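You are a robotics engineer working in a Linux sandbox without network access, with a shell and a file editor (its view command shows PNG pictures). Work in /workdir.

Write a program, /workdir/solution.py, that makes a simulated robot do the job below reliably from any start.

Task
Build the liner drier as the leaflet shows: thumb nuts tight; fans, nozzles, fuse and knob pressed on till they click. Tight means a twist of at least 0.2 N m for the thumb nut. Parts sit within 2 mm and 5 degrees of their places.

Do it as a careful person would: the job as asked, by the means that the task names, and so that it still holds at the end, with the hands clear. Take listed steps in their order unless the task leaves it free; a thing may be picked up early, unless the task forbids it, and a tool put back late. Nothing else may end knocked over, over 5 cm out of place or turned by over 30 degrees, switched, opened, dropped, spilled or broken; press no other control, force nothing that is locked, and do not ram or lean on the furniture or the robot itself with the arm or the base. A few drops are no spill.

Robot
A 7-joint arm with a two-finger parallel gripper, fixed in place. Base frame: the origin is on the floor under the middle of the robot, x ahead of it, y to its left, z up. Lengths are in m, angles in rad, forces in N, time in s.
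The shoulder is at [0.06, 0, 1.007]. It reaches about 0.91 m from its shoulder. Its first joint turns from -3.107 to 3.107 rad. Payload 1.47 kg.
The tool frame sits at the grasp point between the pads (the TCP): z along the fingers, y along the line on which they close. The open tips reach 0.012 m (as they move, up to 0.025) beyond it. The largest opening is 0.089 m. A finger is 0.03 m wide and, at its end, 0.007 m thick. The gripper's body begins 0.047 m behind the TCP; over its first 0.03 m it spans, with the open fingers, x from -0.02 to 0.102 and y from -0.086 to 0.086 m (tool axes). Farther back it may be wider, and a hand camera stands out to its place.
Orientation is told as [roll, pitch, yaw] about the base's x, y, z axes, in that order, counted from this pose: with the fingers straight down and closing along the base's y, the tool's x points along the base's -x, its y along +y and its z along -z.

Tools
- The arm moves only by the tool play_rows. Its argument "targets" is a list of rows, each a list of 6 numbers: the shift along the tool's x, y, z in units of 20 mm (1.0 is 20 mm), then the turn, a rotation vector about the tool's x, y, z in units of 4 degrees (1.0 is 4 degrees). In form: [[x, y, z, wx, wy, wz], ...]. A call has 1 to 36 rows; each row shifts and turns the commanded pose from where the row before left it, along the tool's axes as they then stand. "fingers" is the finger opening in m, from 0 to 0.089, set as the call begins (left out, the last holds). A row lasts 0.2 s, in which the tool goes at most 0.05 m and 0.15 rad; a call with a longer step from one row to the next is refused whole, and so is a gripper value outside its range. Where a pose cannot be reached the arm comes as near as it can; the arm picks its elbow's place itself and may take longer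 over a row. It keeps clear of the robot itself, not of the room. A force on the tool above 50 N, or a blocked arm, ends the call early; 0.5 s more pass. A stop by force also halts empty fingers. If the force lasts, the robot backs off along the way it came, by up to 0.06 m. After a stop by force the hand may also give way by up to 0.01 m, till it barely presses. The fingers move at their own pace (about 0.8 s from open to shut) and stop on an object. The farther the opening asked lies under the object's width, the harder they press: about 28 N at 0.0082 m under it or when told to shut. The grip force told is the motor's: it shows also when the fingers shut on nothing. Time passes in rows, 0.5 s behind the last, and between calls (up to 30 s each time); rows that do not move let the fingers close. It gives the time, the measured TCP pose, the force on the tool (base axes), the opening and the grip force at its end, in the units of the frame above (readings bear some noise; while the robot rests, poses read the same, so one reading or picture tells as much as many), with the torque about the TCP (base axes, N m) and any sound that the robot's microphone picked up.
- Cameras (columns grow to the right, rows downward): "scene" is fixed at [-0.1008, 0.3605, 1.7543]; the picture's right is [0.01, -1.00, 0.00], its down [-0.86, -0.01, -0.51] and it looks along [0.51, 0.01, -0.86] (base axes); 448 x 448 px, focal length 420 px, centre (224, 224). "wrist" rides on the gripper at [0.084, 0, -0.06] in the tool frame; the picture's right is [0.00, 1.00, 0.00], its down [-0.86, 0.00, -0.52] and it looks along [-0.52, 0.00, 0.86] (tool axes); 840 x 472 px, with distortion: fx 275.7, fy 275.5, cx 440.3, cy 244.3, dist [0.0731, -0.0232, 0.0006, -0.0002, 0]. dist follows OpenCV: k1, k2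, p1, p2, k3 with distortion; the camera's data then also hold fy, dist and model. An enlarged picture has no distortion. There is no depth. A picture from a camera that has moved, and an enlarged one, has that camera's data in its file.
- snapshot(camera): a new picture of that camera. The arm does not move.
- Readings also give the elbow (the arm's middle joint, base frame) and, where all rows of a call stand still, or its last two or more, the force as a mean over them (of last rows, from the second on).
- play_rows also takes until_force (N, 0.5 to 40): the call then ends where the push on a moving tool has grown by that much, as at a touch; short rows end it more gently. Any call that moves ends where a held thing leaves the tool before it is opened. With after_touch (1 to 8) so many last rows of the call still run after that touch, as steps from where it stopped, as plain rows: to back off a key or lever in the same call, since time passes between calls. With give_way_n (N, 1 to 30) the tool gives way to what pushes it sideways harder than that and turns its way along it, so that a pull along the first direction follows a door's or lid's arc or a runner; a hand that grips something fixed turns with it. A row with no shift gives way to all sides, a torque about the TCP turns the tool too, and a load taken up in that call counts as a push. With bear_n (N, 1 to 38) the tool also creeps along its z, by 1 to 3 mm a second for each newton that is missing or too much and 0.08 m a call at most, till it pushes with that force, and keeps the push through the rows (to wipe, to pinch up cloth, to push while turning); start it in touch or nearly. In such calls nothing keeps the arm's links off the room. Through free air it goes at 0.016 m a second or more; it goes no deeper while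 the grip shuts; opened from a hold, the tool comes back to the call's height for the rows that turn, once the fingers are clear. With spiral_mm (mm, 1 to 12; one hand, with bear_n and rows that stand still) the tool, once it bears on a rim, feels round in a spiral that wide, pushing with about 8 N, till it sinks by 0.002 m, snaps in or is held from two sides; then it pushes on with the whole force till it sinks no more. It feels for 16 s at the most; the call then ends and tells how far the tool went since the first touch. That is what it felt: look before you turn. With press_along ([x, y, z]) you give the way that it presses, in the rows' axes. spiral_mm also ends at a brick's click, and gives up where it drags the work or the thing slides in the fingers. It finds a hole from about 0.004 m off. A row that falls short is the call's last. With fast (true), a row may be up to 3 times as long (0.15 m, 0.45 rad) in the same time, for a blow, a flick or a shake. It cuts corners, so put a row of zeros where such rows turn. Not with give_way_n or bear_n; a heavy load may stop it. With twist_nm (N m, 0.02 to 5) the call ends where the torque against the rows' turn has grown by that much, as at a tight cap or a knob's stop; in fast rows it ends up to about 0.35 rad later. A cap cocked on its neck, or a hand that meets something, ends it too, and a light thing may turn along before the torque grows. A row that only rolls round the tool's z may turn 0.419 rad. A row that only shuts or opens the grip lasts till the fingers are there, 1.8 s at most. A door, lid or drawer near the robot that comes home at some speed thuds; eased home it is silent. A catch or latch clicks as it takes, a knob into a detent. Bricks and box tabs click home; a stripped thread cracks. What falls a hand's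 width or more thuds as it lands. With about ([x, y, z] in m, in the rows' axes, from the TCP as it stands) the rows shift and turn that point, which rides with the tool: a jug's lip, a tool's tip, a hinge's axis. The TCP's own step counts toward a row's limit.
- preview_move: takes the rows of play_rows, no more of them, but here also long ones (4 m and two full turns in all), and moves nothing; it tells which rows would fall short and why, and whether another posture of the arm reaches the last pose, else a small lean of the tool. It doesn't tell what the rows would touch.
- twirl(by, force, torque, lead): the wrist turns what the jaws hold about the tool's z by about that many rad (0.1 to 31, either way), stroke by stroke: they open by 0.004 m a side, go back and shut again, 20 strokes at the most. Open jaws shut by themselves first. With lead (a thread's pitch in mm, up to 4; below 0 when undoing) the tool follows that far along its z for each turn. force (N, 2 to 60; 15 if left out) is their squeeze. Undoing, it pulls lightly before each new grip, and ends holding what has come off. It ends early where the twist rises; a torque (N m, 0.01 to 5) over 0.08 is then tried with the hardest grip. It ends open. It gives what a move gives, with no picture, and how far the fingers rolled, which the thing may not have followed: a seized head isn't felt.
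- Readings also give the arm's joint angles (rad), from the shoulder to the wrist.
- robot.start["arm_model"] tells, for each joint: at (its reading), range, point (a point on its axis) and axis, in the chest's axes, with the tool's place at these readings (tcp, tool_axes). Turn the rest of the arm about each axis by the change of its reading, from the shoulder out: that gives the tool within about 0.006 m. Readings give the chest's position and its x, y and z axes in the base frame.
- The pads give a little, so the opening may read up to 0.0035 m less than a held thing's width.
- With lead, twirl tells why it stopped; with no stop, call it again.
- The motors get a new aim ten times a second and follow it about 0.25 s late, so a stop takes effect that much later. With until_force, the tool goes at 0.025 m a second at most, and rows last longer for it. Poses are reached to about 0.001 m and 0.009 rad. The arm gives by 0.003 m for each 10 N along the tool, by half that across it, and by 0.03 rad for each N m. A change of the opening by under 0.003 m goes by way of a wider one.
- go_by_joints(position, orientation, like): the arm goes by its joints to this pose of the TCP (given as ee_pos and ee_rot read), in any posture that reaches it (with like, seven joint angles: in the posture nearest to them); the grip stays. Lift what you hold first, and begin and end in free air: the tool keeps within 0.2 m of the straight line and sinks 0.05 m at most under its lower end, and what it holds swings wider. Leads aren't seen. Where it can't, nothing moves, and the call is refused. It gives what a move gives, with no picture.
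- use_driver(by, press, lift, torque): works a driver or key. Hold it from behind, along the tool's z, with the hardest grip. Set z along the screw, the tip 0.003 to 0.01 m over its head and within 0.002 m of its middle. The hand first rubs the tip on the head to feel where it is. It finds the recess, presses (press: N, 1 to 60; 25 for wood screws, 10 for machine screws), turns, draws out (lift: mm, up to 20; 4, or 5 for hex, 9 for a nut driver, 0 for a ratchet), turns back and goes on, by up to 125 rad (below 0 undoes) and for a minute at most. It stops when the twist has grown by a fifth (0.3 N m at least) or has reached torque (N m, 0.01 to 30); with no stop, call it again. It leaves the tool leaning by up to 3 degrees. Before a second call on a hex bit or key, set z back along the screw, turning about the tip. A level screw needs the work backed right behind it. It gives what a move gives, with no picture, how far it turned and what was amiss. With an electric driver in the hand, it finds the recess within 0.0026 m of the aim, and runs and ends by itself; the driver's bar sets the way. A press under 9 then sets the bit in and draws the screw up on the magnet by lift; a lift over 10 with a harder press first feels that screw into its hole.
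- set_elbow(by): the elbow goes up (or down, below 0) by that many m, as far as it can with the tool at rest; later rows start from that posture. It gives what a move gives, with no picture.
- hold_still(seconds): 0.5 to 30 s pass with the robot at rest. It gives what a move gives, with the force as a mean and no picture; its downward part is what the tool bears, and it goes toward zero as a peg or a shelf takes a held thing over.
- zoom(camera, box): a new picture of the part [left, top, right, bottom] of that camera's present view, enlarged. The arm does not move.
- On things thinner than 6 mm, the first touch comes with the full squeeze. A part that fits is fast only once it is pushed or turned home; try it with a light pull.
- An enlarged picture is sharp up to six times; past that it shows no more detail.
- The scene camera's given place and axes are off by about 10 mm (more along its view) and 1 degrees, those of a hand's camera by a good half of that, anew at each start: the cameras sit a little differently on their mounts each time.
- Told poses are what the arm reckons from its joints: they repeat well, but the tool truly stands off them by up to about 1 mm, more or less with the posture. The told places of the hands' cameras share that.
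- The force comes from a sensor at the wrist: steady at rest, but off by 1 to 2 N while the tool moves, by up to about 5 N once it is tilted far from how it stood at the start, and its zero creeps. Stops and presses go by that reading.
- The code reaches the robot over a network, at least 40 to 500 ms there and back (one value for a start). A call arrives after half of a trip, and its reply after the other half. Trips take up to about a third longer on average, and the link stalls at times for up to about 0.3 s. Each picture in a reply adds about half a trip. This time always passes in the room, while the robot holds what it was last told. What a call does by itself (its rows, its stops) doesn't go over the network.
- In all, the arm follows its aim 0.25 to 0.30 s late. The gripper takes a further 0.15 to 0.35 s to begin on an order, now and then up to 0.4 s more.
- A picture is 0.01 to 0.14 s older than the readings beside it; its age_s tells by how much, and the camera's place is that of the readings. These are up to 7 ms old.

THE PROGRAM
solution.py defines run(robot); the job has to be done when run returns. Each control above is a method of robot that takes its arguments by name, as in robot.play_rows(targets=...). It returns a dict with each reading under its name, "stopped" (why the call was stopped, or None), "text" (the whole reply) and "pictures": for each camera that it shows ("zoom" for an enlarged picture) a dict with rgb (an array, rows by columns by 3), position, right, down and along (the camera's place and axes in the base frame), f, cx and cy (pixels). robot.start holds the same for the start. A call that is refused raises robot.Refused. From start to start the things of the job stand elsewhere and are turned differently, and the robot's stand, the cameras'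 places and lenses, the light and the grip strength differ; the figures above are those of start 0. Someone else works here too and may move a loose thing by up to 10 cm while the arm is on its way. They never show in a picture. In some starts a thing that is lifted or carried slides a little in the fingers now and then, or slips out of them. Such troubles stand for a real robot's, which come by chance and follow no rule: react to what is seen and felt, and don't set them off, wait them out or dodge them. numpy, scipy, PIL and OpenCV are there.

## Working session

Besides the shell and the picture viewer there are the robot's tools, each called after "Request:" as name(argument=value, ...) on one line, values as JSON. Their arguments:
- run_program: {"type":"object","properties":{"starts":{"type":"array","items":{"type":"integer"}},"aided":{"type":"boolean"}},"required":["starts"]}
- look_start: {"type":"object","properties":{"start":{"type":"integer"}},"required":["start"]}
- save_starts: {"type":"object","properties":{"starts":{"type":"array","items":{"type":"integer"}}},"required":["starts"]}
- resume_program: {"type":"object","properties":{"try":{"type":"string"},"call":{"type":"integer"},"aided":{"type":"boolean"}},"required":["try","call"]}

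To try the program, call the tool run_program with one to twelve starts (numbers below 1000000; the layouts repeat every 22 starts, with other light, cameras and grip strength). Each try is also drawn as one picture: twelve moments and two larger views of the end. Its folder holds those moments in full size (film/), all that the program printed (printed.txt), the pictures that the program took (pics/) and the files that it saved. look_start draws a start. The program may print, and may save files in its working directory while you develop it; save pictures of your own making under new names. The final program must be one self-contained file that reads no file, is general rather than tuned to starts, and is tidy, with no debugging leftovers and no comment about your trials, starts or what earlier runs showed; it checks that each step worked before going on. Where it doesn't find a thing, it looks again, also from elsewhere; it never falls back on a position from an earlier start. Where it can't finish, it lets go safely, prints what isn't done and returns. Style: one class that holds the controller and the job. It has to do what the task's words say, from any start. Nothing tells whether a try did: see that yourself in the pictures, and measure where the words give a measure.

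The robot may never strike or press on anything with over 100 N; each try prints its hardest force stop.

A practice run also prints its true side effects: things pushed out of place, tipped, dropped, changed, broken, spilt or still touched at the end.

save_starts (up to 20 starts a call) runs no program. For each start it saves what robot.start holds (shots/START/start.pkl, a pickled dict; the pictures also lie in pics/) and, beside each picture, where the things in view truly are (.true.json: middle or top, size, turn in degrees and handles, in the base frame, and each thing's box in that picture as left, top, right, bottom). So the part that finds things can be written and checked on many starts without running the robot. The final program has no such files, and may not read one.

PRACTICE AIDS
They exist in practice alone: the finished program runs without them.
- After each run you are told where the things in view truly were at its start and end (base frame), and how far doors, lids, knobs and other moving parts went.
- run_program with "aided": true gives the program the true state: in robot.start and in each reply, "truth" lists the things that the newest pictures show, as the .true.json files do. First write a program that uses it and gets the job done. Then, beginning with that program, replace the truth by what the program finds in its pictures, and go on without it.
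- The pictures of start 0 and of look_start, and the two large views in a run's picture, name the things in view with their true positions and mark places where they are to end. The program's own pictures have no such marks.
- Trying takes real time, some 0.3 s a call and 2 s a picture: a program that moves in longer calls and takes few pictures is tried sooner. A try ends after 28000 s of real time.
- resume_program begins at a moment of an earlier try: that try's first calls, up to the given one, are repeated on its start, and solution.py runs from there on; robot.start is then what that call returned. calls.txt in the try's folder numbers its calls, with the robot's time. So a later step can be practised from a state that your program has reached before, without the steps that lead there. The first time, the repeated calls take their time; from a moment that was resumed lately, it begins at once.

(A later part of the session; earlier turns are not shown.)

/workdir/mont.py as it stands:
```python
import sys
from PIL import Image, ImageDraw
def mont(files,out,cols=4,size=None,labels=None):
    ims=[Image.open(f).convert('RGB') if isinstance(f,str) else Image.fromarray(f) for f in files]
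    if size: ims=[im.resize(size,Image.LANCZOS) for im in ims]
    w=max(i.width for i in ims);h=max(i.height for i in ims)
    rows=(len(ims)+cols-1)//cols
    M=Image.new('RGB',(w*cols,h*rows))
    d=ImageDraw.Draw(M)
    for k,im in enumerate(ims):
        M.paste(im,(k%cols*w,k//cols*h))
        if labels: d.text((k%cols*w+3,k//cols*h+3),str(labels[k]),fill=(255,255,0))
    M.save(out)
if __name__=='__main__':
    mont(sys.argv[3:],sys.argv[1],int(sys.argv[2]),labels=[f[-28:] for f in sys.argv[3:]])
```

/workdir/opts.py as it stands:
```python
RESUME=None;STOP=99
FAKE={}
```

```bash
cd /workdir && cat hooks.py hooks2.py S R t39.py; ls runs | tail -30
```

```text
# ======== DEV HOOKS
import pickle, time, os, sys
from PIL import Image
np.set_printoptions(precision=2, suppress=True, linewidth=200)
exec(open('/workdir/opts.py').read())
def mm(v): return (np.array(v) * 1000).round(2)
_print = print
def print(*a):
    _print(*a); say('!!', *a)
class Proxy:
    def __init__(s, r, n=0): s.r, s.n, s.start, s.Refused = r, n, r.start, r.Refused
    def __getattr__(s, name):
        def call(**k):
            s.n += 1
            rep = getattr(s.r, name)(**k)
            if rep.get('time_s', 0) > 2600: say('DEV TIME LIMIT'); raise SystemExit_()
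            if name not in ('zoom', 'snapshot'):
                extra = {a: b for a, b in rep.items() if a not in ('stopped', 'text', 'time_s', 'ee_pos', 'ee_rot', 'wrist_force', 'wrist_torque', 'grip_width', 'grasp_force', 'joint angles', 'elbow', 'chest position', 'chest axes', 'pictures', 'truth', 'mean force', *[a for a in rep if a.startswith(('stopped in', 'hardest press', 'stops so far', 'the tool went'))], "joints allow a turn about the tool's z of")}
                opts = ' '.join('%s=%.3g' % (a, b) for a, b in k.items() if np.isscalar(b))
                loose = [l for l in rep['text'].split('\n') if l.split(':')[0] not in rep and not l.startswith('stopped') and l.strip()]
                key = name == 'twirl' or 'bear_n' in k or (extra and name != 'set_elbow') or rep['stopped'] or loose
                line = '#%d %s %s n%d p%s F%s w%.1f' % (s.n, name[:5], opts, len(k.get('targets', ())), mm(rep['ee_pos']).round(1), np.array(rep['wrist_force']), rep['grip_width'] * 1000)
                if key: line += ' mF%s |%s|%s|%s' % (rep.get('mean force', ''), (rep['stopped'] or '').split('; the comm')[0].replace('stopped in ', '').replace('the force on the tool changed by as much as was asked', 'touch'), extra or '', loose or '')
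                if key and not (name == 'play_rows' and 'until_force' in k and 'heard' not in rep and 'touch' in line): LOG.write(squeeze(line) + '\n'); LOG.flush()
                FULL.write(squeeze(line) + ' t%.1f T%s q%s\n' % (rep['time_s'], np.array(rep['wrist_torque']), np.array(rep['joint angles']))); FULL.flush()
            return rep
        return call
LOG, FULL = open('log.txt', 'w'), open('full.txt', 'w')
import re
def squeeze(t): return re.sub(r'\|+$', '', re.sub(r'\[ +', '[', re.sub(r' +', ' ', t))).replace('it sank and bears again, or is held from two sides', 'sank')
def say(*a):
    t = squeeze(' '.join(map(str, a)))
    LOG.write(t + '\n'); LOG.flush(); FULL.write('   ' + t + '\n')
def rel(a, b):
    d = inv(a) @ b
    return '%s %s' % (mm(d[:3, 3]), np.degrees(turn_of(d)).round(1))
def wrap_method(name, before=None, after=None):
    f = getattr(Builder, name)
    def g(self, *a, **k):
        c = before(self, *a, **k) if before else None
        r = f(self, *a, **k)
        if after: after(self, r, c, *a, **k)
        return r
    setattr(Builder, name, g)
def overlay(self, view, bodies, tag):
    im = view.rgb.copy()
    for form, place in bodies:
        e = visible_edges(form, place, view)
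        for p in project(view, carry(place, e[:, :3]))[0]: cv2.circle(im, (int(p[0] * 16), int(p[1] * 16)), 20, (255, 0, 255), -1, cv2.LINE_AA, 4)
    Image.fromarray(im).save('o%04d_%s.jpg' % (self.robot.n, tag), quality=88)
exec(open('/workdir/hooks2.py').read())
KN = {k.name: k for k in KINDS}
def freeze(self, i):
    st = dict(tall=[p for f, p in self.site.tall], i=i, n=self.robot.n, lens=self.lens, mount=self.mount, correction=self.correction, cast=self.cast,
              site=(self.site.bench, self.site.bare_floor.astype(np.float16) * 0 if 0 else self.site.bare_floor, self.site.bare_fixed, self.site.base),
              loose=[(p.kind.name, p.pose) for p in self.loose], seated=len(self.seated))
    import gzip
    pickle.dump(st, gzip.open('state%02d.pkl' % i, 'wb', 1))
def thaw(robot, path):
    import gzip
    st = pickle.load(gzip.open(path))
    robot.start = dict(robot.start, pictures=dict(wrist=st['lens']))
    if 'ee_pos' not in robot.start: robot.start.update(robot.r.hold_still(seconds=0.5), pictures=dict(wrist=st['lens'])); robot.n += 1
    b = Builder(robot); b.mount, b.correction, b.cast = st['mount'], st['correction'], st['cast']
    b.site = Record(bench=st['site'][0], bare_floor=st['site'][1], bare_fixed=st['site'][2]); stand_base(b.site, st['site'][3]); b.site.tall = [(f, p) for (f, _), p in zip((LEAFLET, POLISHER), st.get('tall', []))]
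    b.loose = [Record(kind=KN[k], pose=p, share=0) for k, p in st['loose']]; b.seated = STEPS[:st['i']]
    b.remap(); robot.n += st['n']
    return b, st['i']
def _do_before(self, job):
    i = [j is job for j in STEPS].index(True)
    if i >= STOP: raise SystemExit_()
    freeze(self, i); say('=== step', i, job.kind.name, 'call', self.robot.n, 'cpu %.0f' % time.process_time())
class SystemExit_(BaseException): pass
wrap_method('do', _do_before)
def run(robot):
    robot = Proxy(robot)
    try:
        if RESUME:
            b, i = thaw(robot, RESUME)
            b.survey = lambda: None
            do = b.do; b.do = lambda j: None if any(j is k for k in STEPS[:i]) else do(j)
            b.build()
        else:
            Builder(robot).build()
    except SystemExit_:
        pass
    say('end cpu %.0f' % time.process_time())
wrap_method('calibrate', None, lambda s, r, c, *a: say('cal', rel(np.eye(4), r.error), 'views', r.views, 'base', mm(r.base[:3, 3]), r.base[2, :2] * 1000))
wrap_method('survey', None, lambda s, r, c: say('parts', [(p.kind.name[:4], round(float(p.share), 2)) for p in s.loose]))
wrap_method('plan', None, lambda s, p, c, job: say('plan none') if not p else say('plan %.2f' % p.cost, 'final' * p.final, 'loose' * p.loose, 'grip', mm(p.grip[:3, 3]).round(), np.degrees(turn_of(p.grip @ pose(axes=OUTWARD))).round(), 'r%.2f' % arm_terms(p.start @ p.grip)[1], 'lean %d' % np.degrees(angle_between((p.start @ p.grip)[:3, 2], -Z))))
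def _loc(s, r, c, part, views):
    say('locate' if r else 'MOVED', 'share %.2f' % best_fit.share, rel(c, part.pose), 'tilt %.1f' % np.degrees(angle_between(part.pose[:3, 2], Z)))
    overlay(s, views[-1], [(part.kind.form, part.pose)], 'loc')
wrap_method('locate', lambda s, part, views: part.pose, _loc)
_look = Builder.look
def _lk(s, pts):
    s.last_view = _look(s, pts); return s.last_view
Builder.look = _lk
def _mg(s, r, c, *a):
    d, t = mm((r.pose - inv(c))[:3, 3]).round(1), np.degrees(turn_of(r.pose @ c)).round(1)
    say('SLID' if np.abs(d).max() > 2.5 or np.abs(t).max() > 4 or r.share < 0.4 else 'grip', 'share %.2f' % r.share, d, t)
    overlay(s, s.last_view, [(s.held.kind.form, s.tool @ r.pose)], 'grip')
wrap_method('measure_grip', lambda s, *a: s.held.grip, _mg)
def _mb(s, r, c, views, b):
    say('base', rel(c, r))
wrap_method('measure_base', lambda s, v, b: s.site.base, _mb)
wrap_method('line_up', None, lambda s, r, c, job, local: say('seat', rel(s.site.base @ local, r), 'tool at seat', mm((r @ s.held.grip)[:3, 3])))
def _ins(s, r, c, job, views, g):
    say('inspect', 'HOME' if r.home else 'NOT', job.kind.name[:4], 'share %.2f' % r.share, rel(s.site.base @ job.seat, r.pose) if not r.home else mm((inv(s.site.base @ job.seat) @ r.pose)[:3, 3]).round(1), 'tilt %.1f' % np.degrees(angle_between(r.pose[:3, 2], Z)))
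    overlay(s, views[-1], [(job.kind.form, r.pose)], 'insp')
wrap_method('inspect', None, _ins)
wrap_method('insert', None, lambda s, r, c, *a: None if r else say('INSERT FAILED at call', s.robot.n))
wrap_method('put_down', None, lambda s, r, c, *a: say('put down', s.robot.n))
wrap_method('shove', None, lambda s, r, c, *a: say('shoved', s.robot.n))
wrap_method('scan', None, lambda s, r, c, *a: say('scan', s.robot.n))
def _rv(s, r, c, *a):
    gone = [p.kind.name for p in c if not any(p is q for q in s.loose)]; new = [(p.kind.name, round(float(p.share), 2), mm(p.pose[:3, 3]).round().tolist(), round(np.degrees(angle_between(p.pose[:3, 2], Z)))) for p in s.loose if not any(p is q for q in c)]
    if c and (gone or new or not s.all_found()):
        say('review', s.robot.n, 'gone', gone, 'new', new, 'missing', [k for k, v in s.missing().items() if v])
        overlay(s, a[0][-1], s.bodies(), 'rev')
wrap_method('review', lambda s, *a: list(s.loose), _rv)
wrap_method('make_fast', lambda s, *a: say('MAKE FAST', s.robot.n))
_fit0 = fit
def fit(form, *a, **k):
    r = _fit0(form, *a, **k)
    if form is BASE: fit.base_share = r.share
    return r
def _mb2(s, r, c, *a):
    if fit.base_share < 0.5: say('LOW base share %.2f' % fit.base_share)
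wrap_method('measure_base', None, _mb2)
wrap_method('refind_base', lambda s: say('REFIND BASE', s.robot.n))
# ---- fault injection: FAKE = {step: ('drop', fraction) | ('nopress',) | ('halfscrew',)}
def fake(s, what):
    f = FAKE.get(len(s.seated))
    return f if f and f[0] == what else None
_travel = Builder.travel
def _tv(s, goal, opening=None):
    f = s.held and fake(s, 'drop')
    if f:
        del FAKE[len(s.seated)]
        path = route(s.maps, s.tool, within_reach(goal), s.load_points())
        s.play(path[:max(int(len(path) * f[1]), 1)])
        if len(f) > 2: s.play([shifted(s.tool, np.array(f[2]))])
        say('FAKE DROP at', mm(s.held_body()[1][:3, 3]), 'base frame', mm(carry(inv(s.site.base), s.held_body()[1][:3, 3])))
        s.set_fingers(s.width + 0.02); s.set_fingers(0); s.check_hold()
    return _travel(s, goal, opening)
Builder.travel = _tv
_press = Builder.press
def _pr(s, force, **k):
    if s.held and fake(s, 'nopress'): return say('FAKE no press')
    return _press(s, force, **k)
Builder.press = _pr
_screw = Builder.screw
def _sc(s, torque):
    if fake(s, 'halfscrew'):
        del FAKE[len(s.seated)]; say('FAKE half screw')
        s.note(s.robot.twirl(by=12, force=15, torque=torque, lead=NUT_PITCH)); s.fast = False
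        return
    return _screw(s, torque)
Builder.screw = _sc
_bf0 = best_fit
def best_fit(*a, **k):
    r = _bf0(*a, **k); best_fit.share = r.share
    return r
_fa0 = find_astray
def find_astray(site, kind, *a):
    r = _fa0(site, kind, *a)
    say('ASTRAY', kind.name, r and ('%.2f' % r.share, mm(carry(inv(site.base), r.pose[:3, 3])).round().tolist(), round(np.degrees(angle_between(r.pose[:3, 2], Z)))))
    return r
#!/bin/bash
# S run : one-line-per-step summary of what is unusual
for R in /workdir/runs/${1}*; do echo "## $(basename $R)"; python3 - $R <<'P'
import re,sys
out=[];cur='';last=None
for l in open(sys.argv[1]+'/log.txt'):
    l=l.strip(); t=None
    if l.startswith('=== step'): p=l.split(); out.append(cur); cur='[%s %s @%s]'%(p[2],p[3][:3],p[p.index('call')+1]); continue
    if l.startswith('plan'):
        m=re.match(r'plan (\S+) (final )?(loose )?.* r(\S+) lean (\d+)',l); t='plan none' if not m else None if m[2] and float(m[1])<1 else 'plan%s%s r%s l%s'%(m[1],'L'*bool(m[3]),m[4],m[5])
    elif l.startswith('#'):
        if 'twirl' in l: t='tw'+('!' if 'torque asked' in l else ' '+l.split('|')[1][:60] if l.count('|') and l.split('|')[1] else '')
        elif 'bear_n' in l:
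            f=re.search(r'mF\[(.*?)\]',l); f=[round(float(x)) for x in f[1].split(',')] if f else ''
            st=l.split('|')[1] if '|' in l else ''
            t=('sp' if 'spiral' in l else 'b'+re.search(r'bear_n=(\d+)',l)[1]+str(f).replace(' ',''))+('*' if 'snap' in l else '')+('' if 'sank' in st or not st else '<'+st[:70]+'>')
        elif 'until_force' in l and 'snap' in l: t='touch*'
        else: t=l.split()[0]+' '+' '.join(l.split('|')[1:])[:130]
    elif re.match(r'(locate|base|seat|parts|grip|inspect HOME|cal)',l): pass
    else: t=l[:150]
    if t: cur+=' '+t+';'
out.append(cur); print(' '.join(o for o in out if ';' in o))
P
done
#!/bin/bash
# R run from to : full log between two call numbers
awk -v a=$2 -v b=$3 '/^#/{n=substr($1,2)+0} n>=a&&n<=b' /workdir/runs/${1}*/full.txt | sed 's/ T\[.*//' | cut -c1-170 | head -${4:-60}
from dev import *
import resource
def rss(t): print(t,'peak MB',resource.getrusage(0).ru_maxrss//1024,'cpu %.0f'%time.process_time(),flush=True)
R='runs/025_start26'; fs=sorted(glob.glob(R+'/pics/*zoom*.png')); print(len(fs)); rss('start')
V=[load(f) for f in fs]; bench=find_bench(load(R+'/pics/000_scene.png')); rss('bench')
scan,cal=V[:9],V[9:]
cast=np.median([cast_of(v.rgb) for v in scan],0)
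for v in V: v.cast=cast
b=find_base(scan,bench); rss('base')
r=camera_error(cal+showing(scan,b.pose,2),b.pose)
for v in V: v.camera=v.told@r.error
rss('cal')
site=survey_site(scan,bench); stand_base(site,r.base); rss('site')
P=find_parts(site,scan,{k.name:k.count for k in KINDS},[],shifted(site.bench,Z*.004),(-0.5,0.75),(-0.22,0.3)); rss('parts')
print([(p.kind.name,round(p.share,2)) for p in P])
print('layers MB',sum(l.nbytes for v in V for l in v.layers.values())/1e6)
013_start9
014_start31
015_start9
016_start0
016_start10
017_start15
017_start19
017_start8
018_start30
019_start24
020_start23
020_start29
020_start33
020_start38
021_start33
022_start33
023_start33
024_start29
025_start25
025_start26
025_start27
025_start28
025_start34
025_start35
025_start36
025_start39
025_start40
025_start46
025_start51
025_start52
```

```bash
cd /workdir && cp -r src src_025 && ./S 025_start35 | fold -w 220; ./S 025_start34 | fold -w 220; ./S 025_start28 | fold -w 220; cat dev.py | head -60; cat m.py
```

```text
## 025_start35
 scan 19; [1 mot @49] sp; [2 fan @74] #83 row 4: the held thing left the tool; !! fan: the part has slipped out of the fingers; review 88 gone [] new [('fan', 0.6, [405.0, 127.0, 740.0], 0)] missing []; sp*; b8[-1,-1,7];
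 [3 fan @114] plan2.56 r0.79 l19; touch*; b8[-3,0,7]; [7 thu @209] sp; tw; tw; tw; tw; tw!; [8 thu @240] plan0.72 r0.33 l4; #251 row 32: the held thing left the tool; !! thumb nut: the part has slipped out of the fingers
; review 255 gone [] new [('thumb nut', 0.5, [660.0, -71.0, 748.0], 0)] missing []; tw; tw; tw!; [9 kno @281] touch*; b8[-1,-1,8]; [10 fus @307] sp; b8[-2,-1,8]; b12[-2,-1,10]*; [11 fil @336] plan4.03 r0.40 l24; SLID sha
re 0.89 [11.2 0.2 14. ] [0.2 25.1 0.2]; put down 353; MOVED share 0.45 [0.1 8.51 2. ] [22.8 7.6 0.7] tilt 24.1; review 359 gone ['filter'] new [('filter', 0.73, [606.0, -31.0, 754.0], 92)] missing []; plan3.91 r0.54 l52;
 put down 377; put down 393; sp; [13 hea @434] MOVED share 0.25 [0. 0. 0.] [-0. 0. 0.] tilt 3.6; review 441 gone [] new [('heater barrel', 0.6, [167.0, 496.0, 747.0], 18)] missing []; LOW base share 0.41; sp; [14 noz @46
5] #476 row 14: the held thing left the tool {'heard': 'thud'}; !! nozzle: the part has slipped out of the fingers; review 480 gone [] new [('nozzle', 0.46, [386.0, 436.0, 781.0], 106)] missing []; plan1.51 r0.76 l15; sp
*; b8[-1,-1,7]; [15 noz @507] plan0.24L r0.53 l4; SLID share 0.21 [1.7 0. 13.3] [-2.3 -15.5 2.4]; SLID share 0.33 [-3.2 -0.2 11.1] [-1. 10.1 -0.1]; put down 523; plan4.27 r0.56 l61; review 525 gone ['nozzle'] new [] miss
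ing ['nozzle']; review 529 gone [] new [('nozzle', 0.55, [219.0, 558.0, 779.0], 104)] missing []; plan4.21 r0.57 l64; #534 row 3: the arm was blocked (forearm on something outside) {'the forearm leant on something, up to
 52 N': ''}; !! nozzle: the arm was stopped: stopped in row 3: the arm was blocked (forearm on something outside); the commanded pose is now the measured one; plan4.34 r0.57 l61; !! nozzle: the fingers didn't close on th
e part; review 548 gone [] new [('nozzle', 0.48, [219.0, 558.0, 780.0], 103)] missing []; plan4.13 r0.58 l65; !! nozzle: the fingers didn't close on the part; review 560 gone [] new [('nozzle', 0.5, [297.0, 488.0, 776.0]
, 93)] missing []; plan3.57 r0.52 l34; put down 576; review 578 gone ['nozzle'] new [] missing ['nozzle']; review 582 gone [] new [('nozzle', 0.42, [216.0, 558.0, 781.0], 106)] missing []; plan4.23 r0.58 l61; put down 59
8; LOW base share 0.48; sp*; b8[-2,0,7]; inspect NOT thum share 0.35 [-0.07 0.01 0.72] [2.9 -0.9 -0.8] tilt 2.9; inspect NOT heat share 0.03 [-0.26 -1.32 -0.6 ] [-0.6 0.1 0.1] tilt 0.7; inspect NOT nozz share 0.00 [0.2 -
0.94 1.01] [-1. 1.3 0. ] tilt 1.6; LOW base share 0.46; inspect NOT heat share 0.02 [-0.81 -1.34 -0.98] [1. 0.4 -0.1] tilt 1.0; inspect NOT nozz share 0.01 [-0.98 -0.63 -5.11] [1.2 2.5 -0.1] tilt 2.6; inspect NOT nozz sh
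are 0.01 [0.32 0.17 -9. ] [2.1 -1.8 -0.1] tilt 2.7; !! Not in place: nozzle.; end cpu 173;
## 025_start34
 scan 19; [0 mot @28] review 30 gone [] new [('spare ring', 0.35, [339.0, 157.0, 736.0], 51)] missing []; sp; [1 mot @54] sp; [2 fan @79] sp*; b8[-1,-2,8]; [3 fan @106] sp*; b8[-2,-1,7]; [7 thu @201] sp; tw; tw; tw!; [8 
thu @230] sp; tw; tw; tw!; [9 kno @258] plan2.15 r0.59 l3; put down 274; sp*; b8[-2,-1,7]; [10 fus @301] b8[-2,-1,5]; b12[-2,-1,9]*; [11 fil @329] plan0.39L r0.45 l0; put down 345; plan4.29 r0.60 l25; put down 361; plan4
.29 r0.60 l24; SLID share 0.74 [2.5 0.1 6.4] [0.5 21.3 0. ]; !! filter: the part has swung in the fingers; put down 379; MOVED share 0.31 [3.99 2.78 3.47] [14.8 -0.6 -0.6] tilt 14.8; MOVED share 0.45 [-0.71 6.45 -7.11] [
22. 1.6 0.4] tilt 36.8; MOVED share 0.57 [-5.61 23.59 -11.96] [52.5 -0.2 -0.1] tilt 89.4; plan0.25L r0.52 l0; put down 405; plan4.29 r0.60 l24; SLID share 0.79 [4.1 0.1 5.7] [0.1 21.8 0.3]; !! filter: the part has swung 
in the fingers; put down 427; MOVED share 0.48 [-1.04 6.83 2.78] [22.7 2.6 1.4] tilt 22.9; MOVED share 0.52 [2.46 3.64 6.01] [22.2 5.6 2. ] tilt 45.6; plan1.60 r0.53 l35; review 436 gone ['filter'] new [('filter', 0.61, 
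[594.0, 52.0, 754.0], 90)] missing []; plan4.21 r0.53 l24; SLID share 0.80 [-2.1 -0.2 8.8] [-0.4 20.1 -0.2]; !! filter: the part has swung in the fingers; put down 455; MOVED share 0.13 [-0. 0. 0.] [0. 0. -0.] tilt 0.0; 
review 463 gone ['spare ring'] new [('filter', 0.73, [593.0, 51.0, 757.0], 94)] missing ['spare ring']; plan3.38 r0.53 l21; review 465 gone [] new [('spare ring', 0.37, [416.0, 86.0, 738.0], 34)] missing []; SLID share 0
.74 [0.9 -0. 6.7] [0.2 20.6 -0. ]; !! filter: the part has swung in the fingers; put down 482; MOVED share 0.21 [0. 0. 0.] [-0. -0. -0.] tilt 0.0; review 490 gone ['spare ring'] new [('filter', 0.72, [577.0, 69.0, 754.0]
, 86)] missing ['spare ring']; plan3.39 r0.53 l21; put down 507; !! Stopped: the filter wouldn't go into its place.; !! Not in place: filter, heater barrel, heater barrel, nozzle, nozzle.; end cpu 140;
## 025_start28
 scan 19; [1 mot @50] #61 row 8: the held thing left the tool {'heard': 'thud'}; !! motor: the part has slipped out of the fingers; review 66 gone [] new [] missing ['motor']; review 68 gone [] new [] missing ['motor']; 
ASTRAY motor None; ASTRAY motor None; scan 92; review 92 gone [] new [] missing ['motor']; scan 116; review 116 gone [] new [] missing ['motor']; !! Stopped: no motor is to be found.; !! Not in place: motor, fan, fan, du
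ct, duct, clamp bar, thumb nut, thumb nut, knob, fuse, filter, heater barrel, heater barrel, nozzle, nozzle.; end cpu 115;
import glob,json,sys,os,pickle,time
from PIL import Image
_src=sorted(glob.glob('/workdir/src/*.py'))
for _f in _src: exec(compile(open(_f).read(),_f,'exec'),globals())
from mont import mont
np.set_printoptions(precision=4,suppress=True,linewidth=170)
def load_pic(f):
    d=json.load(open(f.replace('.png','.json'))); d['rgb']=np.array(Image.open(f).convert('RGB')); return d
def load(f): return make_view(load_pic(f))
def draw(view,bodies,spread=0.25,img=None,up=1,screens=()):
    im=view.rgb.copy() if img is None else img
    if up!=1: im=cv2.resize(im,None,fx=up,fy=up,interpolation=cv2.INTER_CUBIC)
    for form,place in bodies:
        e=visible_edges(form,place,view,screens)
        if len(e)<1: continue
        pts,off,ac,w=match_edges(view,place,e,spread*MM)
        px=(project(view,pts)[0]+.5)*up-.5
        for p,k in zip(px,w): cv2.circle(im,(int(p[0]*16),int(p[1]*16)),16,(0,255,0) if k>.4 else (255,0,255),-1,cv2.LINE_AA,4)
    return im
def crop(view,im,P,half,size=400,up=1):
    px,d=project(view,np.array(P)); h=half*view.f/d*up; px=px*up
    M=np.array([[size/2/h,0,size/2-px[0]*size/2/h],[0,size/2/h,size/2-px[1]*size/2/h]])
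    return cv2.warpAffine(im,M,(size,size),flags=cv2.INTER_CUBIC)
def fit_dims(make,dims,free,groups,spreads=(1,.5,.3,.2,.15),hold=(0.02,)*3+(1,)*3):
    """groups: list of [pose, views]; alternates with a joint solve on dims (mm)."""
    dims=dict(dims)
    for sp in spreads:
      for it in range(3):
        form=make(**dims); n=len(free); N=n+6*len(groups); H=np.zeros((N,N)); g=np.zeros(N)
        H[:n,:n]=np.eye(n)/1.0**2
        forms=[make(**{**dims,k:dims[k]+1e-4}) for k in free]
        for gi,G in enumerate(groups):
            s=slice(n+6*gi,n+6*gi+6); H[s,s]+=np.diag(1/np.square(hold))
            for v in G[1]:
                eye=carry(inv(G[0]),v.camera[:3,3])
                al=lambda f:np.vstack([f.edges]+[outline(x,eye) for x in f.solids if x.profile is not None])
                E=al(form); ok=inside(v,project(v,carry(G[0],E[:,:3]))[0])&~hidden(carry(G[0],E[:,:3]+.15*MM*E[:,6:]),v.camera[:3,3],[(form,G[0])]+v.screens)
                if ok.sum()<5: continue
                pts,off,ac,w=match_edges(v,G[0],E[ok],sp*MM)
                J=np.zeros((len(pts),N)); J[:,s]=np.c_[ac,np.cross(pts-G[0][:3,3],ac)]
                for k,f in enumerate(forms):
                    E2=al(f)
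                    if len(E2)==len(E): J[:,k]=np.sum(((E2[ok,:3]-E[ok,:3])/1e-4)@G[0][:3,:3].T*ac,1)
                W=J.T*w/(2*sp*MM)**2; H+=W@J; g+=W@off
        d=np.linalg.solve(H,g)
        for k,name in enumerate(free): dims[name]+=d[k]
        for gi,G in enumerate(groups): G[0]=nudged(G[0],d[n+6*gi:n+6*gi+6])
    sd=np.sqrt(np.diag(np.linalg.inv(H))[:n])
    print({k:(round(float(dims[k]),2),round(float(s),2)) for k,s in zip(free,sd)})
    return dims
import types
class _U(pickle.Unpickler):
    def find_class(s,m,n):
        return super().find_class(m,n)
def datasets():
    D={}
    for f in sorted(glob.glob('/workdir/runs/0*_start*/data.pkl')):
        D[int(f.split('_start')[1].split('/')[0])]=f
    return dict(sorted(D.items()))
def get(n): return pickle.load(open(datasets()[n],'rb'))
import sys,glob,numpy as np,cv2
from PIL import Image
# m.py run cols pattern...
R=sorted(glob.glob('/workdir/runs/%s*'%sys.argv[1]))[-1]; cols=int(sys.argv[2])
fs=[f for p in sys.argv[3:] for f in sorted(glob.glob(R+'/'+p))]
w=min(840,1500//cols); h=w*472//840; ims=[]
for f in fs:
    im=cv2.resize(np.array(Image.open(f).convert('RGB')),(w,h),interpolation=cv2.INTER_AREA); cv2.putText(im,f.split('/')[-1][:14],(4,16),0,.5,(255,255,0),1); ims.append(im)
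while len(ims)%cols: ims.append(np.zeros_like(ims[0]))
Image.fromarray(np.vstack([np.hstack(ims[i:i+cols]) for i in range(0,len(ims),cols)])).save('/workdir/v/a.png'); print(len(fs))
```

```bash
cd /workdir && ./R 025_start35 440 560 150
```

```text
#440 play_ fingers=0.089 n8 p[161.8 532.1 986. ] F[0.3 0.3 -0.3] w88.8 t1213.0
   review 441 gone [] new [('heater barrel', 0.6, [167.0, 496.0, 747.0], 18)] missing []
   plan 0.32 final grip [0. 0. 32.] [0. 0. 0.] r0.51 lean 18
#442 play_ fingers=0.063 n10 p[135.3 528.2 881.5] F[0.4 0.4 -0.2] w62.8 t1219.8
   locate share 0.70 [0.13 -0.39 -0.39] [-0.5 -0.2 0. ] tilt 18.9
#445 play_ n3 p[148.6 514.2 824.5] F[0.2 0.4 -0.1] w62.8 t1222.4
   locate share 0.79 [-0. -0.02 0.05] [-0. -0.1 0. ] tilt 18.9
#447 play_ until_force=5 n10 p[159.3 504.9 781.3] F[0.4 0.4 0.1] w62.8 t1225.7
#448 play_ until_force=5 n5 p[160.1 503.1 777.1] F[0.3 0.5 0. ] w62.8 t1227.4
#449 play_ fingers=0 n1 p[160.1 503.3 777.4] F[-0.1 0.6 0.2] w53.2 t1229.4
#450 play_ n4 p[160.8 503.2 826.9] F[0.4 0.3 -0.8] w53.2 t1230.9
   grip share 0.49 [0.4 -0. -0.4] [0.2 0.6 -0. ]
#452 play_ n23 p[571. 145.8 901.8] F[0.3 0.3 -0.5] w53.2 t1237.1
   grip share 0.46 [0.6 -0.1 0. ] [-0. 0. -0.]
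   base [0.44 -0.56 0.97] [0.1 -0. 0. ]
   LOW base share 0.41
   seat [-0.64 0.39 0.99] [0. -0.1 0. ] tool at seat [571.52 147.97 875.95]
#455 play_ n1 p[571.4 148.7 904.1] F[0.1 0.3 -0.5] w53.2 t1239.2
#456 play_ until_force=4 n5 p[571.3 147.1 886.9] F[0.4 0.5 -0.2] w53.2 t1240.9
#457 play_ n1 p[572.1 148. 887. ] F[0.1 0.3 -0.6] w53.2 t1241.8
#458 play_ n1 p[570.7 149. 886.7] F[0. 0.4 -0.7] w53.2 t1242.8
#459 play_ n1 p[571.9 147.3 886.7] F[0.3 0.5 -0.4] w53.2 t1243.6
#460 play_ until_force=4 n14 p[571.3 148.5 880.7] F[-0.1 0.5 -0.7] w53.2 mF |row 8: touch t1246.0
#461 play_ bear_n=8 spiral_mm=3 n8 p[570.2 148.2 875.1] F[0.3 0.3 0.3] w53.2 mF[-1.92, 0.26, 6.45] |row 8: sank t1252.7
#462 play_ fingers=0.063 n1 p[570.1 148.5 875.1] F[0.4 0.4 0. ] w63.3 t1254.0
#463 play_ n4 p[570.1 148.8 924.7] F[-0.1 0.5 -0.3] w63.3 t1255.6
   base [-0.12 -0.56 0.21] [0.1 0.1 -0.1]
   inspect HOME heat share 0.62 [-1.3 -1. -0.3] tilt 0.7
   === step 14 nozzle call 465 cpu 113
   plan 0.73 final grip [-11. 0. 32.] [0. -5. 0.] r0.64 lean 8
#466 play_ fingers=0.063 n22 p[298.6 615.5 887.7] F[0.3 0.3 0.1] w63.3 t1263.1
   locate share 0.63 [0.18 -0.35 0.05] [0.1 -0.1 0. ] tilt 12.8
#469 play_ n3 p[294.7 607.5 827.4] F[0.3 0.4 0.1] w63.3 t1265.6
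   locate share 0.70 [-0.15 -0.1 0.37] [-0.2 0.1 -0. ] tilt 13.0
#471 play_ until_force=5 n10 p[290.7 601.5 781.3] F[0. 0.3 0. ] w63.3 t1269.0
#472 play_ until_force=5 n4 p[290.4 601.2 778.7] F[0.3 0.3 -0.3] w63.3 t1270.5
#473 play_ fingers=0 n1 p[290.3 601.2 778.8] F[0.2 0.5 0. ] w53.6 t1272.5
#474 play_ n4 p[289.8 601.6 828.5] F[0.2 0.4 -0.6] w53.6 t1274.0
   grip share 0.70 [-0.2 0.1 -0.3] [0.5 0.1 0. ]
#476 play_ n17 p[415.4 361.2 934.4] F[2.8 -0.8 0.6] w0.0 mF |row 14: the held thing left the tool|{'heard': 'thud'} t1278.3
   !! nozzle: the part has slipped out of the fingers
#477 play_ fingers=0.089 n8 p[357.4 306.5 987.7] F[0.3 0.4 -0.2] w88.4 t1281.7
#479 play_ fingers=0.089 n8 p[440.6 386.6 986. ] F[0.2 0.2 -0.2] w88.4 t1284.3
   review 480 gone [] new [('nozzle', 0.46, [386.0, 436.0, 781.0], 106)] missing []
   plan 1.51 final grip [-3. 0. 35.] [0. -15. 0.] r0.76 lean 15
#481 play_ fingers=0.063 n21 p[796.6 17.7 886.2] F[0.2 0.6 -0.3] w62.4 t1293.5
   locate share 0.64 [0.03 -0.56 0.76] [0.2 0. 0. ] tilt 0.3
#484 play_ n3 p[810.8 16.1 829. ] F[0.2 0.6 -0.4] w62.4 t1296.2
   locate share 0.68 [0.01 0.07 1.39] [-0.3 -0.1 -0. ] tilt 0.0
#486 play_ until_force=5 n9 p[823.7 18.2 787.4] F[0.2 0.4 0. ] w62.4 t1299.3
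#487 play_ until_force=5 n5 p[823.5 17.1 782.7] F[0.3 0.2 -0.2] w62.4 t1301.0
#488 play_ fingers=0 n1 p[823.4 16.9 783.1] F[0.3 0.4 -0.1] w54.0 t1303.1
#489 play_ n4 p[823.3 17.1 832.9] F[0.2 0.4 -0.7] w54.0 t1304.6
   grip share 0.68 [-0.8 0.3 0.7] [-0.1 0.2 -0. ]
#491 play_ n21 p[429.6 288. 934.3] F[0.1 0.4 -0.5] w54.0 t1310.4
   grip share 0.66 [-0.2 0.3 0.1] [0. 0.1 0. ]
   base [-0.2 -0.54 -0.1 ] [-0. -0.1 -0.1]
   seat [-1.3 -0.37 -0.29] [-0.1 0. -0.1] tool at seat [428.69 287.19 906.11]
#494 play_ n1 p[428.1 287.3 934.2] F[0.4 0.4 -0.6] w54.0 t1312.5
#495 play_ until_force=4 n5 p[429.5 286.9 917.5] F[0.2 0.2 -0.2] w54.0 t1314.2
#496 play_ n1 p[428.3 287.2 916.3] F[-0.1 0.5 -0.4] w54.0 t1315.1
#497 play_ n1 p[428.6 287. 916.2] F[0. 0.4 -0.5] w54.0 t1316.0
#498 play_ n1 p[429.1 287. 917.2] F[-0.2 0.4 -0.6] w54.0 t1317.0
#499 play_ until_force=4 n15 p[428.9 286.9 912.1] F[0. 0.2 1. ] w54.0 mF |row 9: touch t1319.5
#500 play_ bear_n=8 spiral_mm=3 n8 p[428.3 288. 906.7] F[0.3 0.2 -0.6] w53.6 mF[-1.0, -0.06, 7.22] |row 8: sank|{'heard': 'snap'} t1330.7
#501 play_ bear_n=8 give_way_n=2 n8 p[428.7 288. 906.2] F[0. -0.1 7.9] w53.6 mF[-1.05, -0.98, 6.64]  t1333.0
#502 play_ n1 p[428.1 287.6 906.2] F[1. 1.1 3.7] w53.6 t1333.9
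#503 play_ n1 p[427.8 287.6 906.2] F[1.1 0.4 2.9] w53.6 t1334.8
#504 play_ fingers=0.063 n1 p[427. 287.1 903.4] F[0.1 0.4 0. ] w62.8 t1336.1
#505 play_ n4 p[415.8 278.7 951.8] F[0.1 0.2 -0.3] w62.8 t1337.6
   base [-0.11 -0.55 -0.08] [-0. -0.1 -0.1]
   inspect HOME nozz share 0.58 [-0.2 -1.5 -0.2] tilt 0.6
   === step 15 nozzle call 507 cpu 123
   plan 0.24 loose grip [6. 0. 15.] [0. 110. 0.] r0.53 lean 4
#508 play_ fingers=0.063 n14 p[382.6 427.3 890.9] F[0.1 0.4 0. ] w62.8 t1344.0
   locate share 0.36 [0.01 0.22 -0.46] [-1.2 -0.1 0. ] tilt 104.9
#511 play_ n3 p[382.1 425.4 832.4] F[0.1 0.2 -0.3] w62.8 t1346.6
   locate share 0.51 [0.05 0.26 2.47] [1.2 0.1 0. ] tilt 106.0
#513 play_ until_force=5 n10 p[379.8 419.5 786. ] F[0. 0.4 -0.2] w62.8 t1350.0
#514 play_ until_force=5 n5 p[380. 417.9 781.4] F[0.2 0.2 -0.2] w62.8 t1351.7
#515 play_ fingers=0 n1 p[379.9 417.9 781.7] F[0.3 0.3 0. ] w53.6 t1353.5
#516 play_ n4 p[379.6 418.2 831.3] F[0.2 0.7 -0.8] w52.8 t1355.0
   SLID share 0.21 [1.7 0. 13.3] [-2.3 -15.5 2.4]
#518 play_ n21 p[289.1 518.7 850.2] F[-0.3 0.4 -0.3] w52.8 t1361.2
#519 set_e by=0.15 n0 p[289.7 518.1 850.1] F[0.1 0.2 -0.5] w52.8 t1362.5
   SLID share 0.33 [-3.2 -0.2 11.1] [-1. 10.1 -0.1]
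#521 play_ until_force=4 n11 p[287.5 518.4 826.5] F[0.2 0.2 0.4] w52.8 mF |row 8: touch t1365.7
#522 play_ fingers=0.063 n1 p[287.3 518.5 826.5] F[0. 0.2 -0.2] w63.3 t1367.0
#523 play_ n4 p[292. 519.4 875.9] F[0. 0.2 -0.5] w63.3 t1368.6
   put down 523
   plan 4.27 grip [10. 0. 32.] [0. 45. 0.] r0.56 lean 61
#524 play_ fingers=0.063 n16 p[387.9 468.7 833.7] F[-0.1 -0.5 0.4] w63.3 t1373.5
   review 525 gone ['nozzle'] new [] missing ['nozzle']
#526 play_ fingers=0.089 n19 p[307.1 475.2 979.9] F[0.2 0. -0.2] w88.8 t1379.9
#528 play_ fingers=0.089 n11 p[251.1 542.6 986.1] F[0.2 0.3 -0.1] w88.8 t1383.2
   review 529 gone [] new [('nozzle', 0.55, [219.0, 558.0, 779.0], 104)] missing []
   plan 4.21 grip [14. 0. 30.] [0. 40. 0.] r0.57 lean 64
#530 play_ fingers=0.063 n17 p[337.7 500.4 831.8] F[0.2 -0.4 0.5] w62.8 t1391.3
#531 set_e by=0.15 n0 p[337.6 499.5 831.7] F[-0.2 -0.4 0.6] w62.8 t1392.5
   locate share 0.56 [-0.76 0.17 -1.21] [1. 1.4 0. ] tilt 106.0
#534 play_ n3 p[297.9 530.7 827.6] F[-1.2 0.6 -1.5] w62.8 mF |row 3: the arm was blocked (forearm on something outside)|{'the forearm leant on something, up to 52 N': ''}
#535 play_ until_force=20 n20 p[299.6 528.8 1020.5] F[-0.3 -0.4 0.3] w62.8 t1403.9
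#536 go_by n0 p[233.4 382. 1079.5] F[0. 0. 0.2] w62.8 t1405.7
   !! nozzle: the arm was stopped: stopped in row 3: the arm was blocked (forearm on something outside); the commanded pose is now the measured one
   plan 4.34 grip [10. 0. 32.] [0. 45. 0.] r0.57 lean 61
#537 play_ fingers=0.063 n15 p[334.7 501.3 832.5] F[-0.3 -0.6 0.2] w62.8 t1410.4
   locate share 0.56 [-0.03 -0.09 -0.17] [-0. 0. 0.] tilt 106.0
#540 play_ n3 p[286.7 525.6 809.4] F[-0.3 1.1 6.9] w63.3 t1412.9
   locate share 0.65 [0.02 0.17 0.14] [0. -0. -0.] tilt 106.0
#542 play_ until_force=5 n10 p[283.1 527.7 807.8] F[0.1 -0.5 0.4] w62.8 mF |row 3: touch t1414.8
#543 play_ fingers=0.063 n1 p[283.3 527.5 807.8] F[0. -0.4 0.4] w62.8 t1415.7
#544 play_ n4 p[322.9 508.7 832. ] F[-0.4 -0.5 0.4] w62.8 t1417.2
   !! nozzle: the fingers didn't close on the part
#545 play_ fingers=0.089 n15 p[260.3 512.7 979.8] F[0.1 0. -0.1] w88.8 t1421.1
#547 play_ fingers=0.089 n11 p[196.7 575.6 985.4] F[0. 0.1 -0.1] w88.8 t1424.3
   review 548 gone [] new [('nozzle', 0.48, [219.0, 558.0, 780.0], 103)] missing []
   plan 4.13 grip [14. 0. 30.] [0. 40. 0.] r0.58 lean 65
#549 play_ fingers=0.063 n17 p[343.9 511.5 832.7] F[0.1 -0.1 0.3] w62.8 t1434.4
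   locate share 0.56 [0.15 -0.42 -1.35] [0.9 2. 0. ] tilt 105.3
#552 play_ n3 p[291.4 529.3 803.3] F[0.5 -0.5 0.3] w62.8 t1436.9
   locate share 0.68 [-0.34 0.3 -0.07] [0.4 0.6 0. ] tilt 106.0
#554 play_ until_force=5 n10 p[268.5 537.9 795.3] F[0.2 -0.2 1. ] w62.8 mF |row 8: touch t1439.8
#555 play_ fingers=0.063 n1 p[269.4 537. 795. ] F[-0.1 -0.5 3.1] w62.8 t1440.7
#556 play_ n4 p[313.9 521.7 812.1] F[-0.2 -0.5 0. ] w62.8 t1442.3
   !! nozzle: the fingers didn't close on the part
#557 play_ fingers=0.089 n17 p[258.4 512.3 980.6] F[0.1 0.1 0.1] w88.8 t1446.5
#559 play_ fingers=0.089 n11 p[196.6 574.9 985.4] F[0.3 0.6 -0.1] w88.8 t1449.7
   review 560 gone [] new [('nozzle', 0.5, [297.0, 488.0, 776.0], 93)] missing []
   plan 3.57 grip [-10. 0. 27.] [0. -60. 0.] r0.52 lean 34
```

```bash
cd /workdir && ls runs/025_start35/ | tr '\n' ' ' | fold -w 200 | tail -12; ls runs/025_start35/film; python3 m.py 025_start35 3 'o05[0-4]*.jpg' 'o056*.jpg'
```

```text
calls.txt film film.png full.txt log.txt o0031_loc.jpg o0033_loc.jpg o0038_grip.jpg o0041_grip.jpg o0049_insp.jpg o0052_loc.jpg o0054_loc.jpg o0059_grip.jpg o0062_grip.jpg o0074_insp.jpg o0077_loc.jpg
 o0079_loc.jpg o0088_rev.jpg o0091_loc.jpg o0093_loc.jpg o0098_grip.jpg o0101_grip.jpg o0114_insp.jpg o0117_loc.jpg o0119_loc.jpg o0124_grip.jpg o0127_grip.jpg o0140_insp.jpg o0143_loc.jpg o0145_loc.j
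pg o0150_grip.jpg o0153_grip.jpg o0163_insp.jpg o0166_loc.jpg o0168_loc.jpg o0173_grip.jpg o0176_grip.jpg o0186_insp.jpg o0189_loc.jpg o0191_loc.jpg o0196_grip.jpg o0199_grip.jpg o0209_insp.jpg o0212_
loc.jpg o0214_loc.jpg o0219_grip.jpg o0222_grip.jpg o0240_insp.jpg o0243_loc.jpg o0245_loc.jpg o0250_grip.jpg o0255_rev.jpg o0258_loc.jpg o0260_loc.jpg o0265_grip.jpg o0268_grip.jpg o0281_insp.jpg o02
84_loc.jpg o0286_loc.jpg o0291_grip.jpg o0294_grip.jpg o0307_insp.jpg o0310_loc.jpg o0312_loc.jpg o0317_grip.jpg o0320_grip.jpg o0328_grip.jpg o0336_insp.jpg o0339_loc.jpg o0341_loc.jpg o0346_grip.jpg
 o0349_grip.jpg o0357_loc.jpg o0359_rev.jpg o0363_loc.jpg o0365_loc.jpg o0370_grip.jpg o0373_grip.jpg o0380_loc.jpg o0382_loc.jpg o0387_grip.jpg o0389_grip.jpg o0396_loc.jpg o0398_loc.jpg o0403_grip.j
pg o0406_grip.jpg o0414_insp.jpg o0417_loc.jpg o0419_loc.jpg o0424_grip.jpg o0427_grip.jpg o0434_insp.jpg o0437_loc.jpg o0441_rev.jpg o0444_loc.jpg o0446_loc.jpg o0451_grip.jpg o0454_grip.jpg o0465_in
sp.jpg o0468_loc.jpg o0470_loc.jpg o0475_grip.jpg o0480_rev.jpg o0483_loc.jpg o0485_loc.jpg o0490_grip.jpg o0493_grip.jpg o0507_insp.jpg o0510_loc.jpg o0512_loc.jpg o0517_grip.jpg o0520_grip.jpg o0525
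_rev.jpg o0529_rev.jpg o0533_loc.jpg o0539_loc.jpg o0541_loc.jpg o0548_rev.jpg o0551_loc.jpg o0553_loc.jpg o0560_rev.jpg o0563_loc.jpg o0565_loc.jpg o0570_grip.jpg o0573_grip.jpg o0578_rev.jpg o0582_r
ev.jpg o0585_loc.jpg o0587_loc.jpg o0592_grip.jpg o0594_grip.jpg o0601_loc.jpg o0603_loc.jpg o0608_grip.jpg o0611_grip.jpg o0625_insp.jpg o0629_insp.jpg o0631_insp.jpg o0633_insp.jpg o0639_insp.jpg o0
641_insp.jpg o0647_insp.jpg pics printed.txt solution.py state00.pkl state01.pkl state02.pkl state03.pkl state04.pkl state05.pkl state06.pkl state07.pkl state08.pkl state09.pkl state10.pkl state11.pkl
 state12.pkl state13.pkl state14.pkl state15.pkl 00_0s.png
01_40s.png
02_100s.png
03_147s.png
04_221s.png
05_278s.png
06_393s.png
07_618s.png
08_951s.png
09_1303s.png
10_1446s.png
11_1620s.png
14
```

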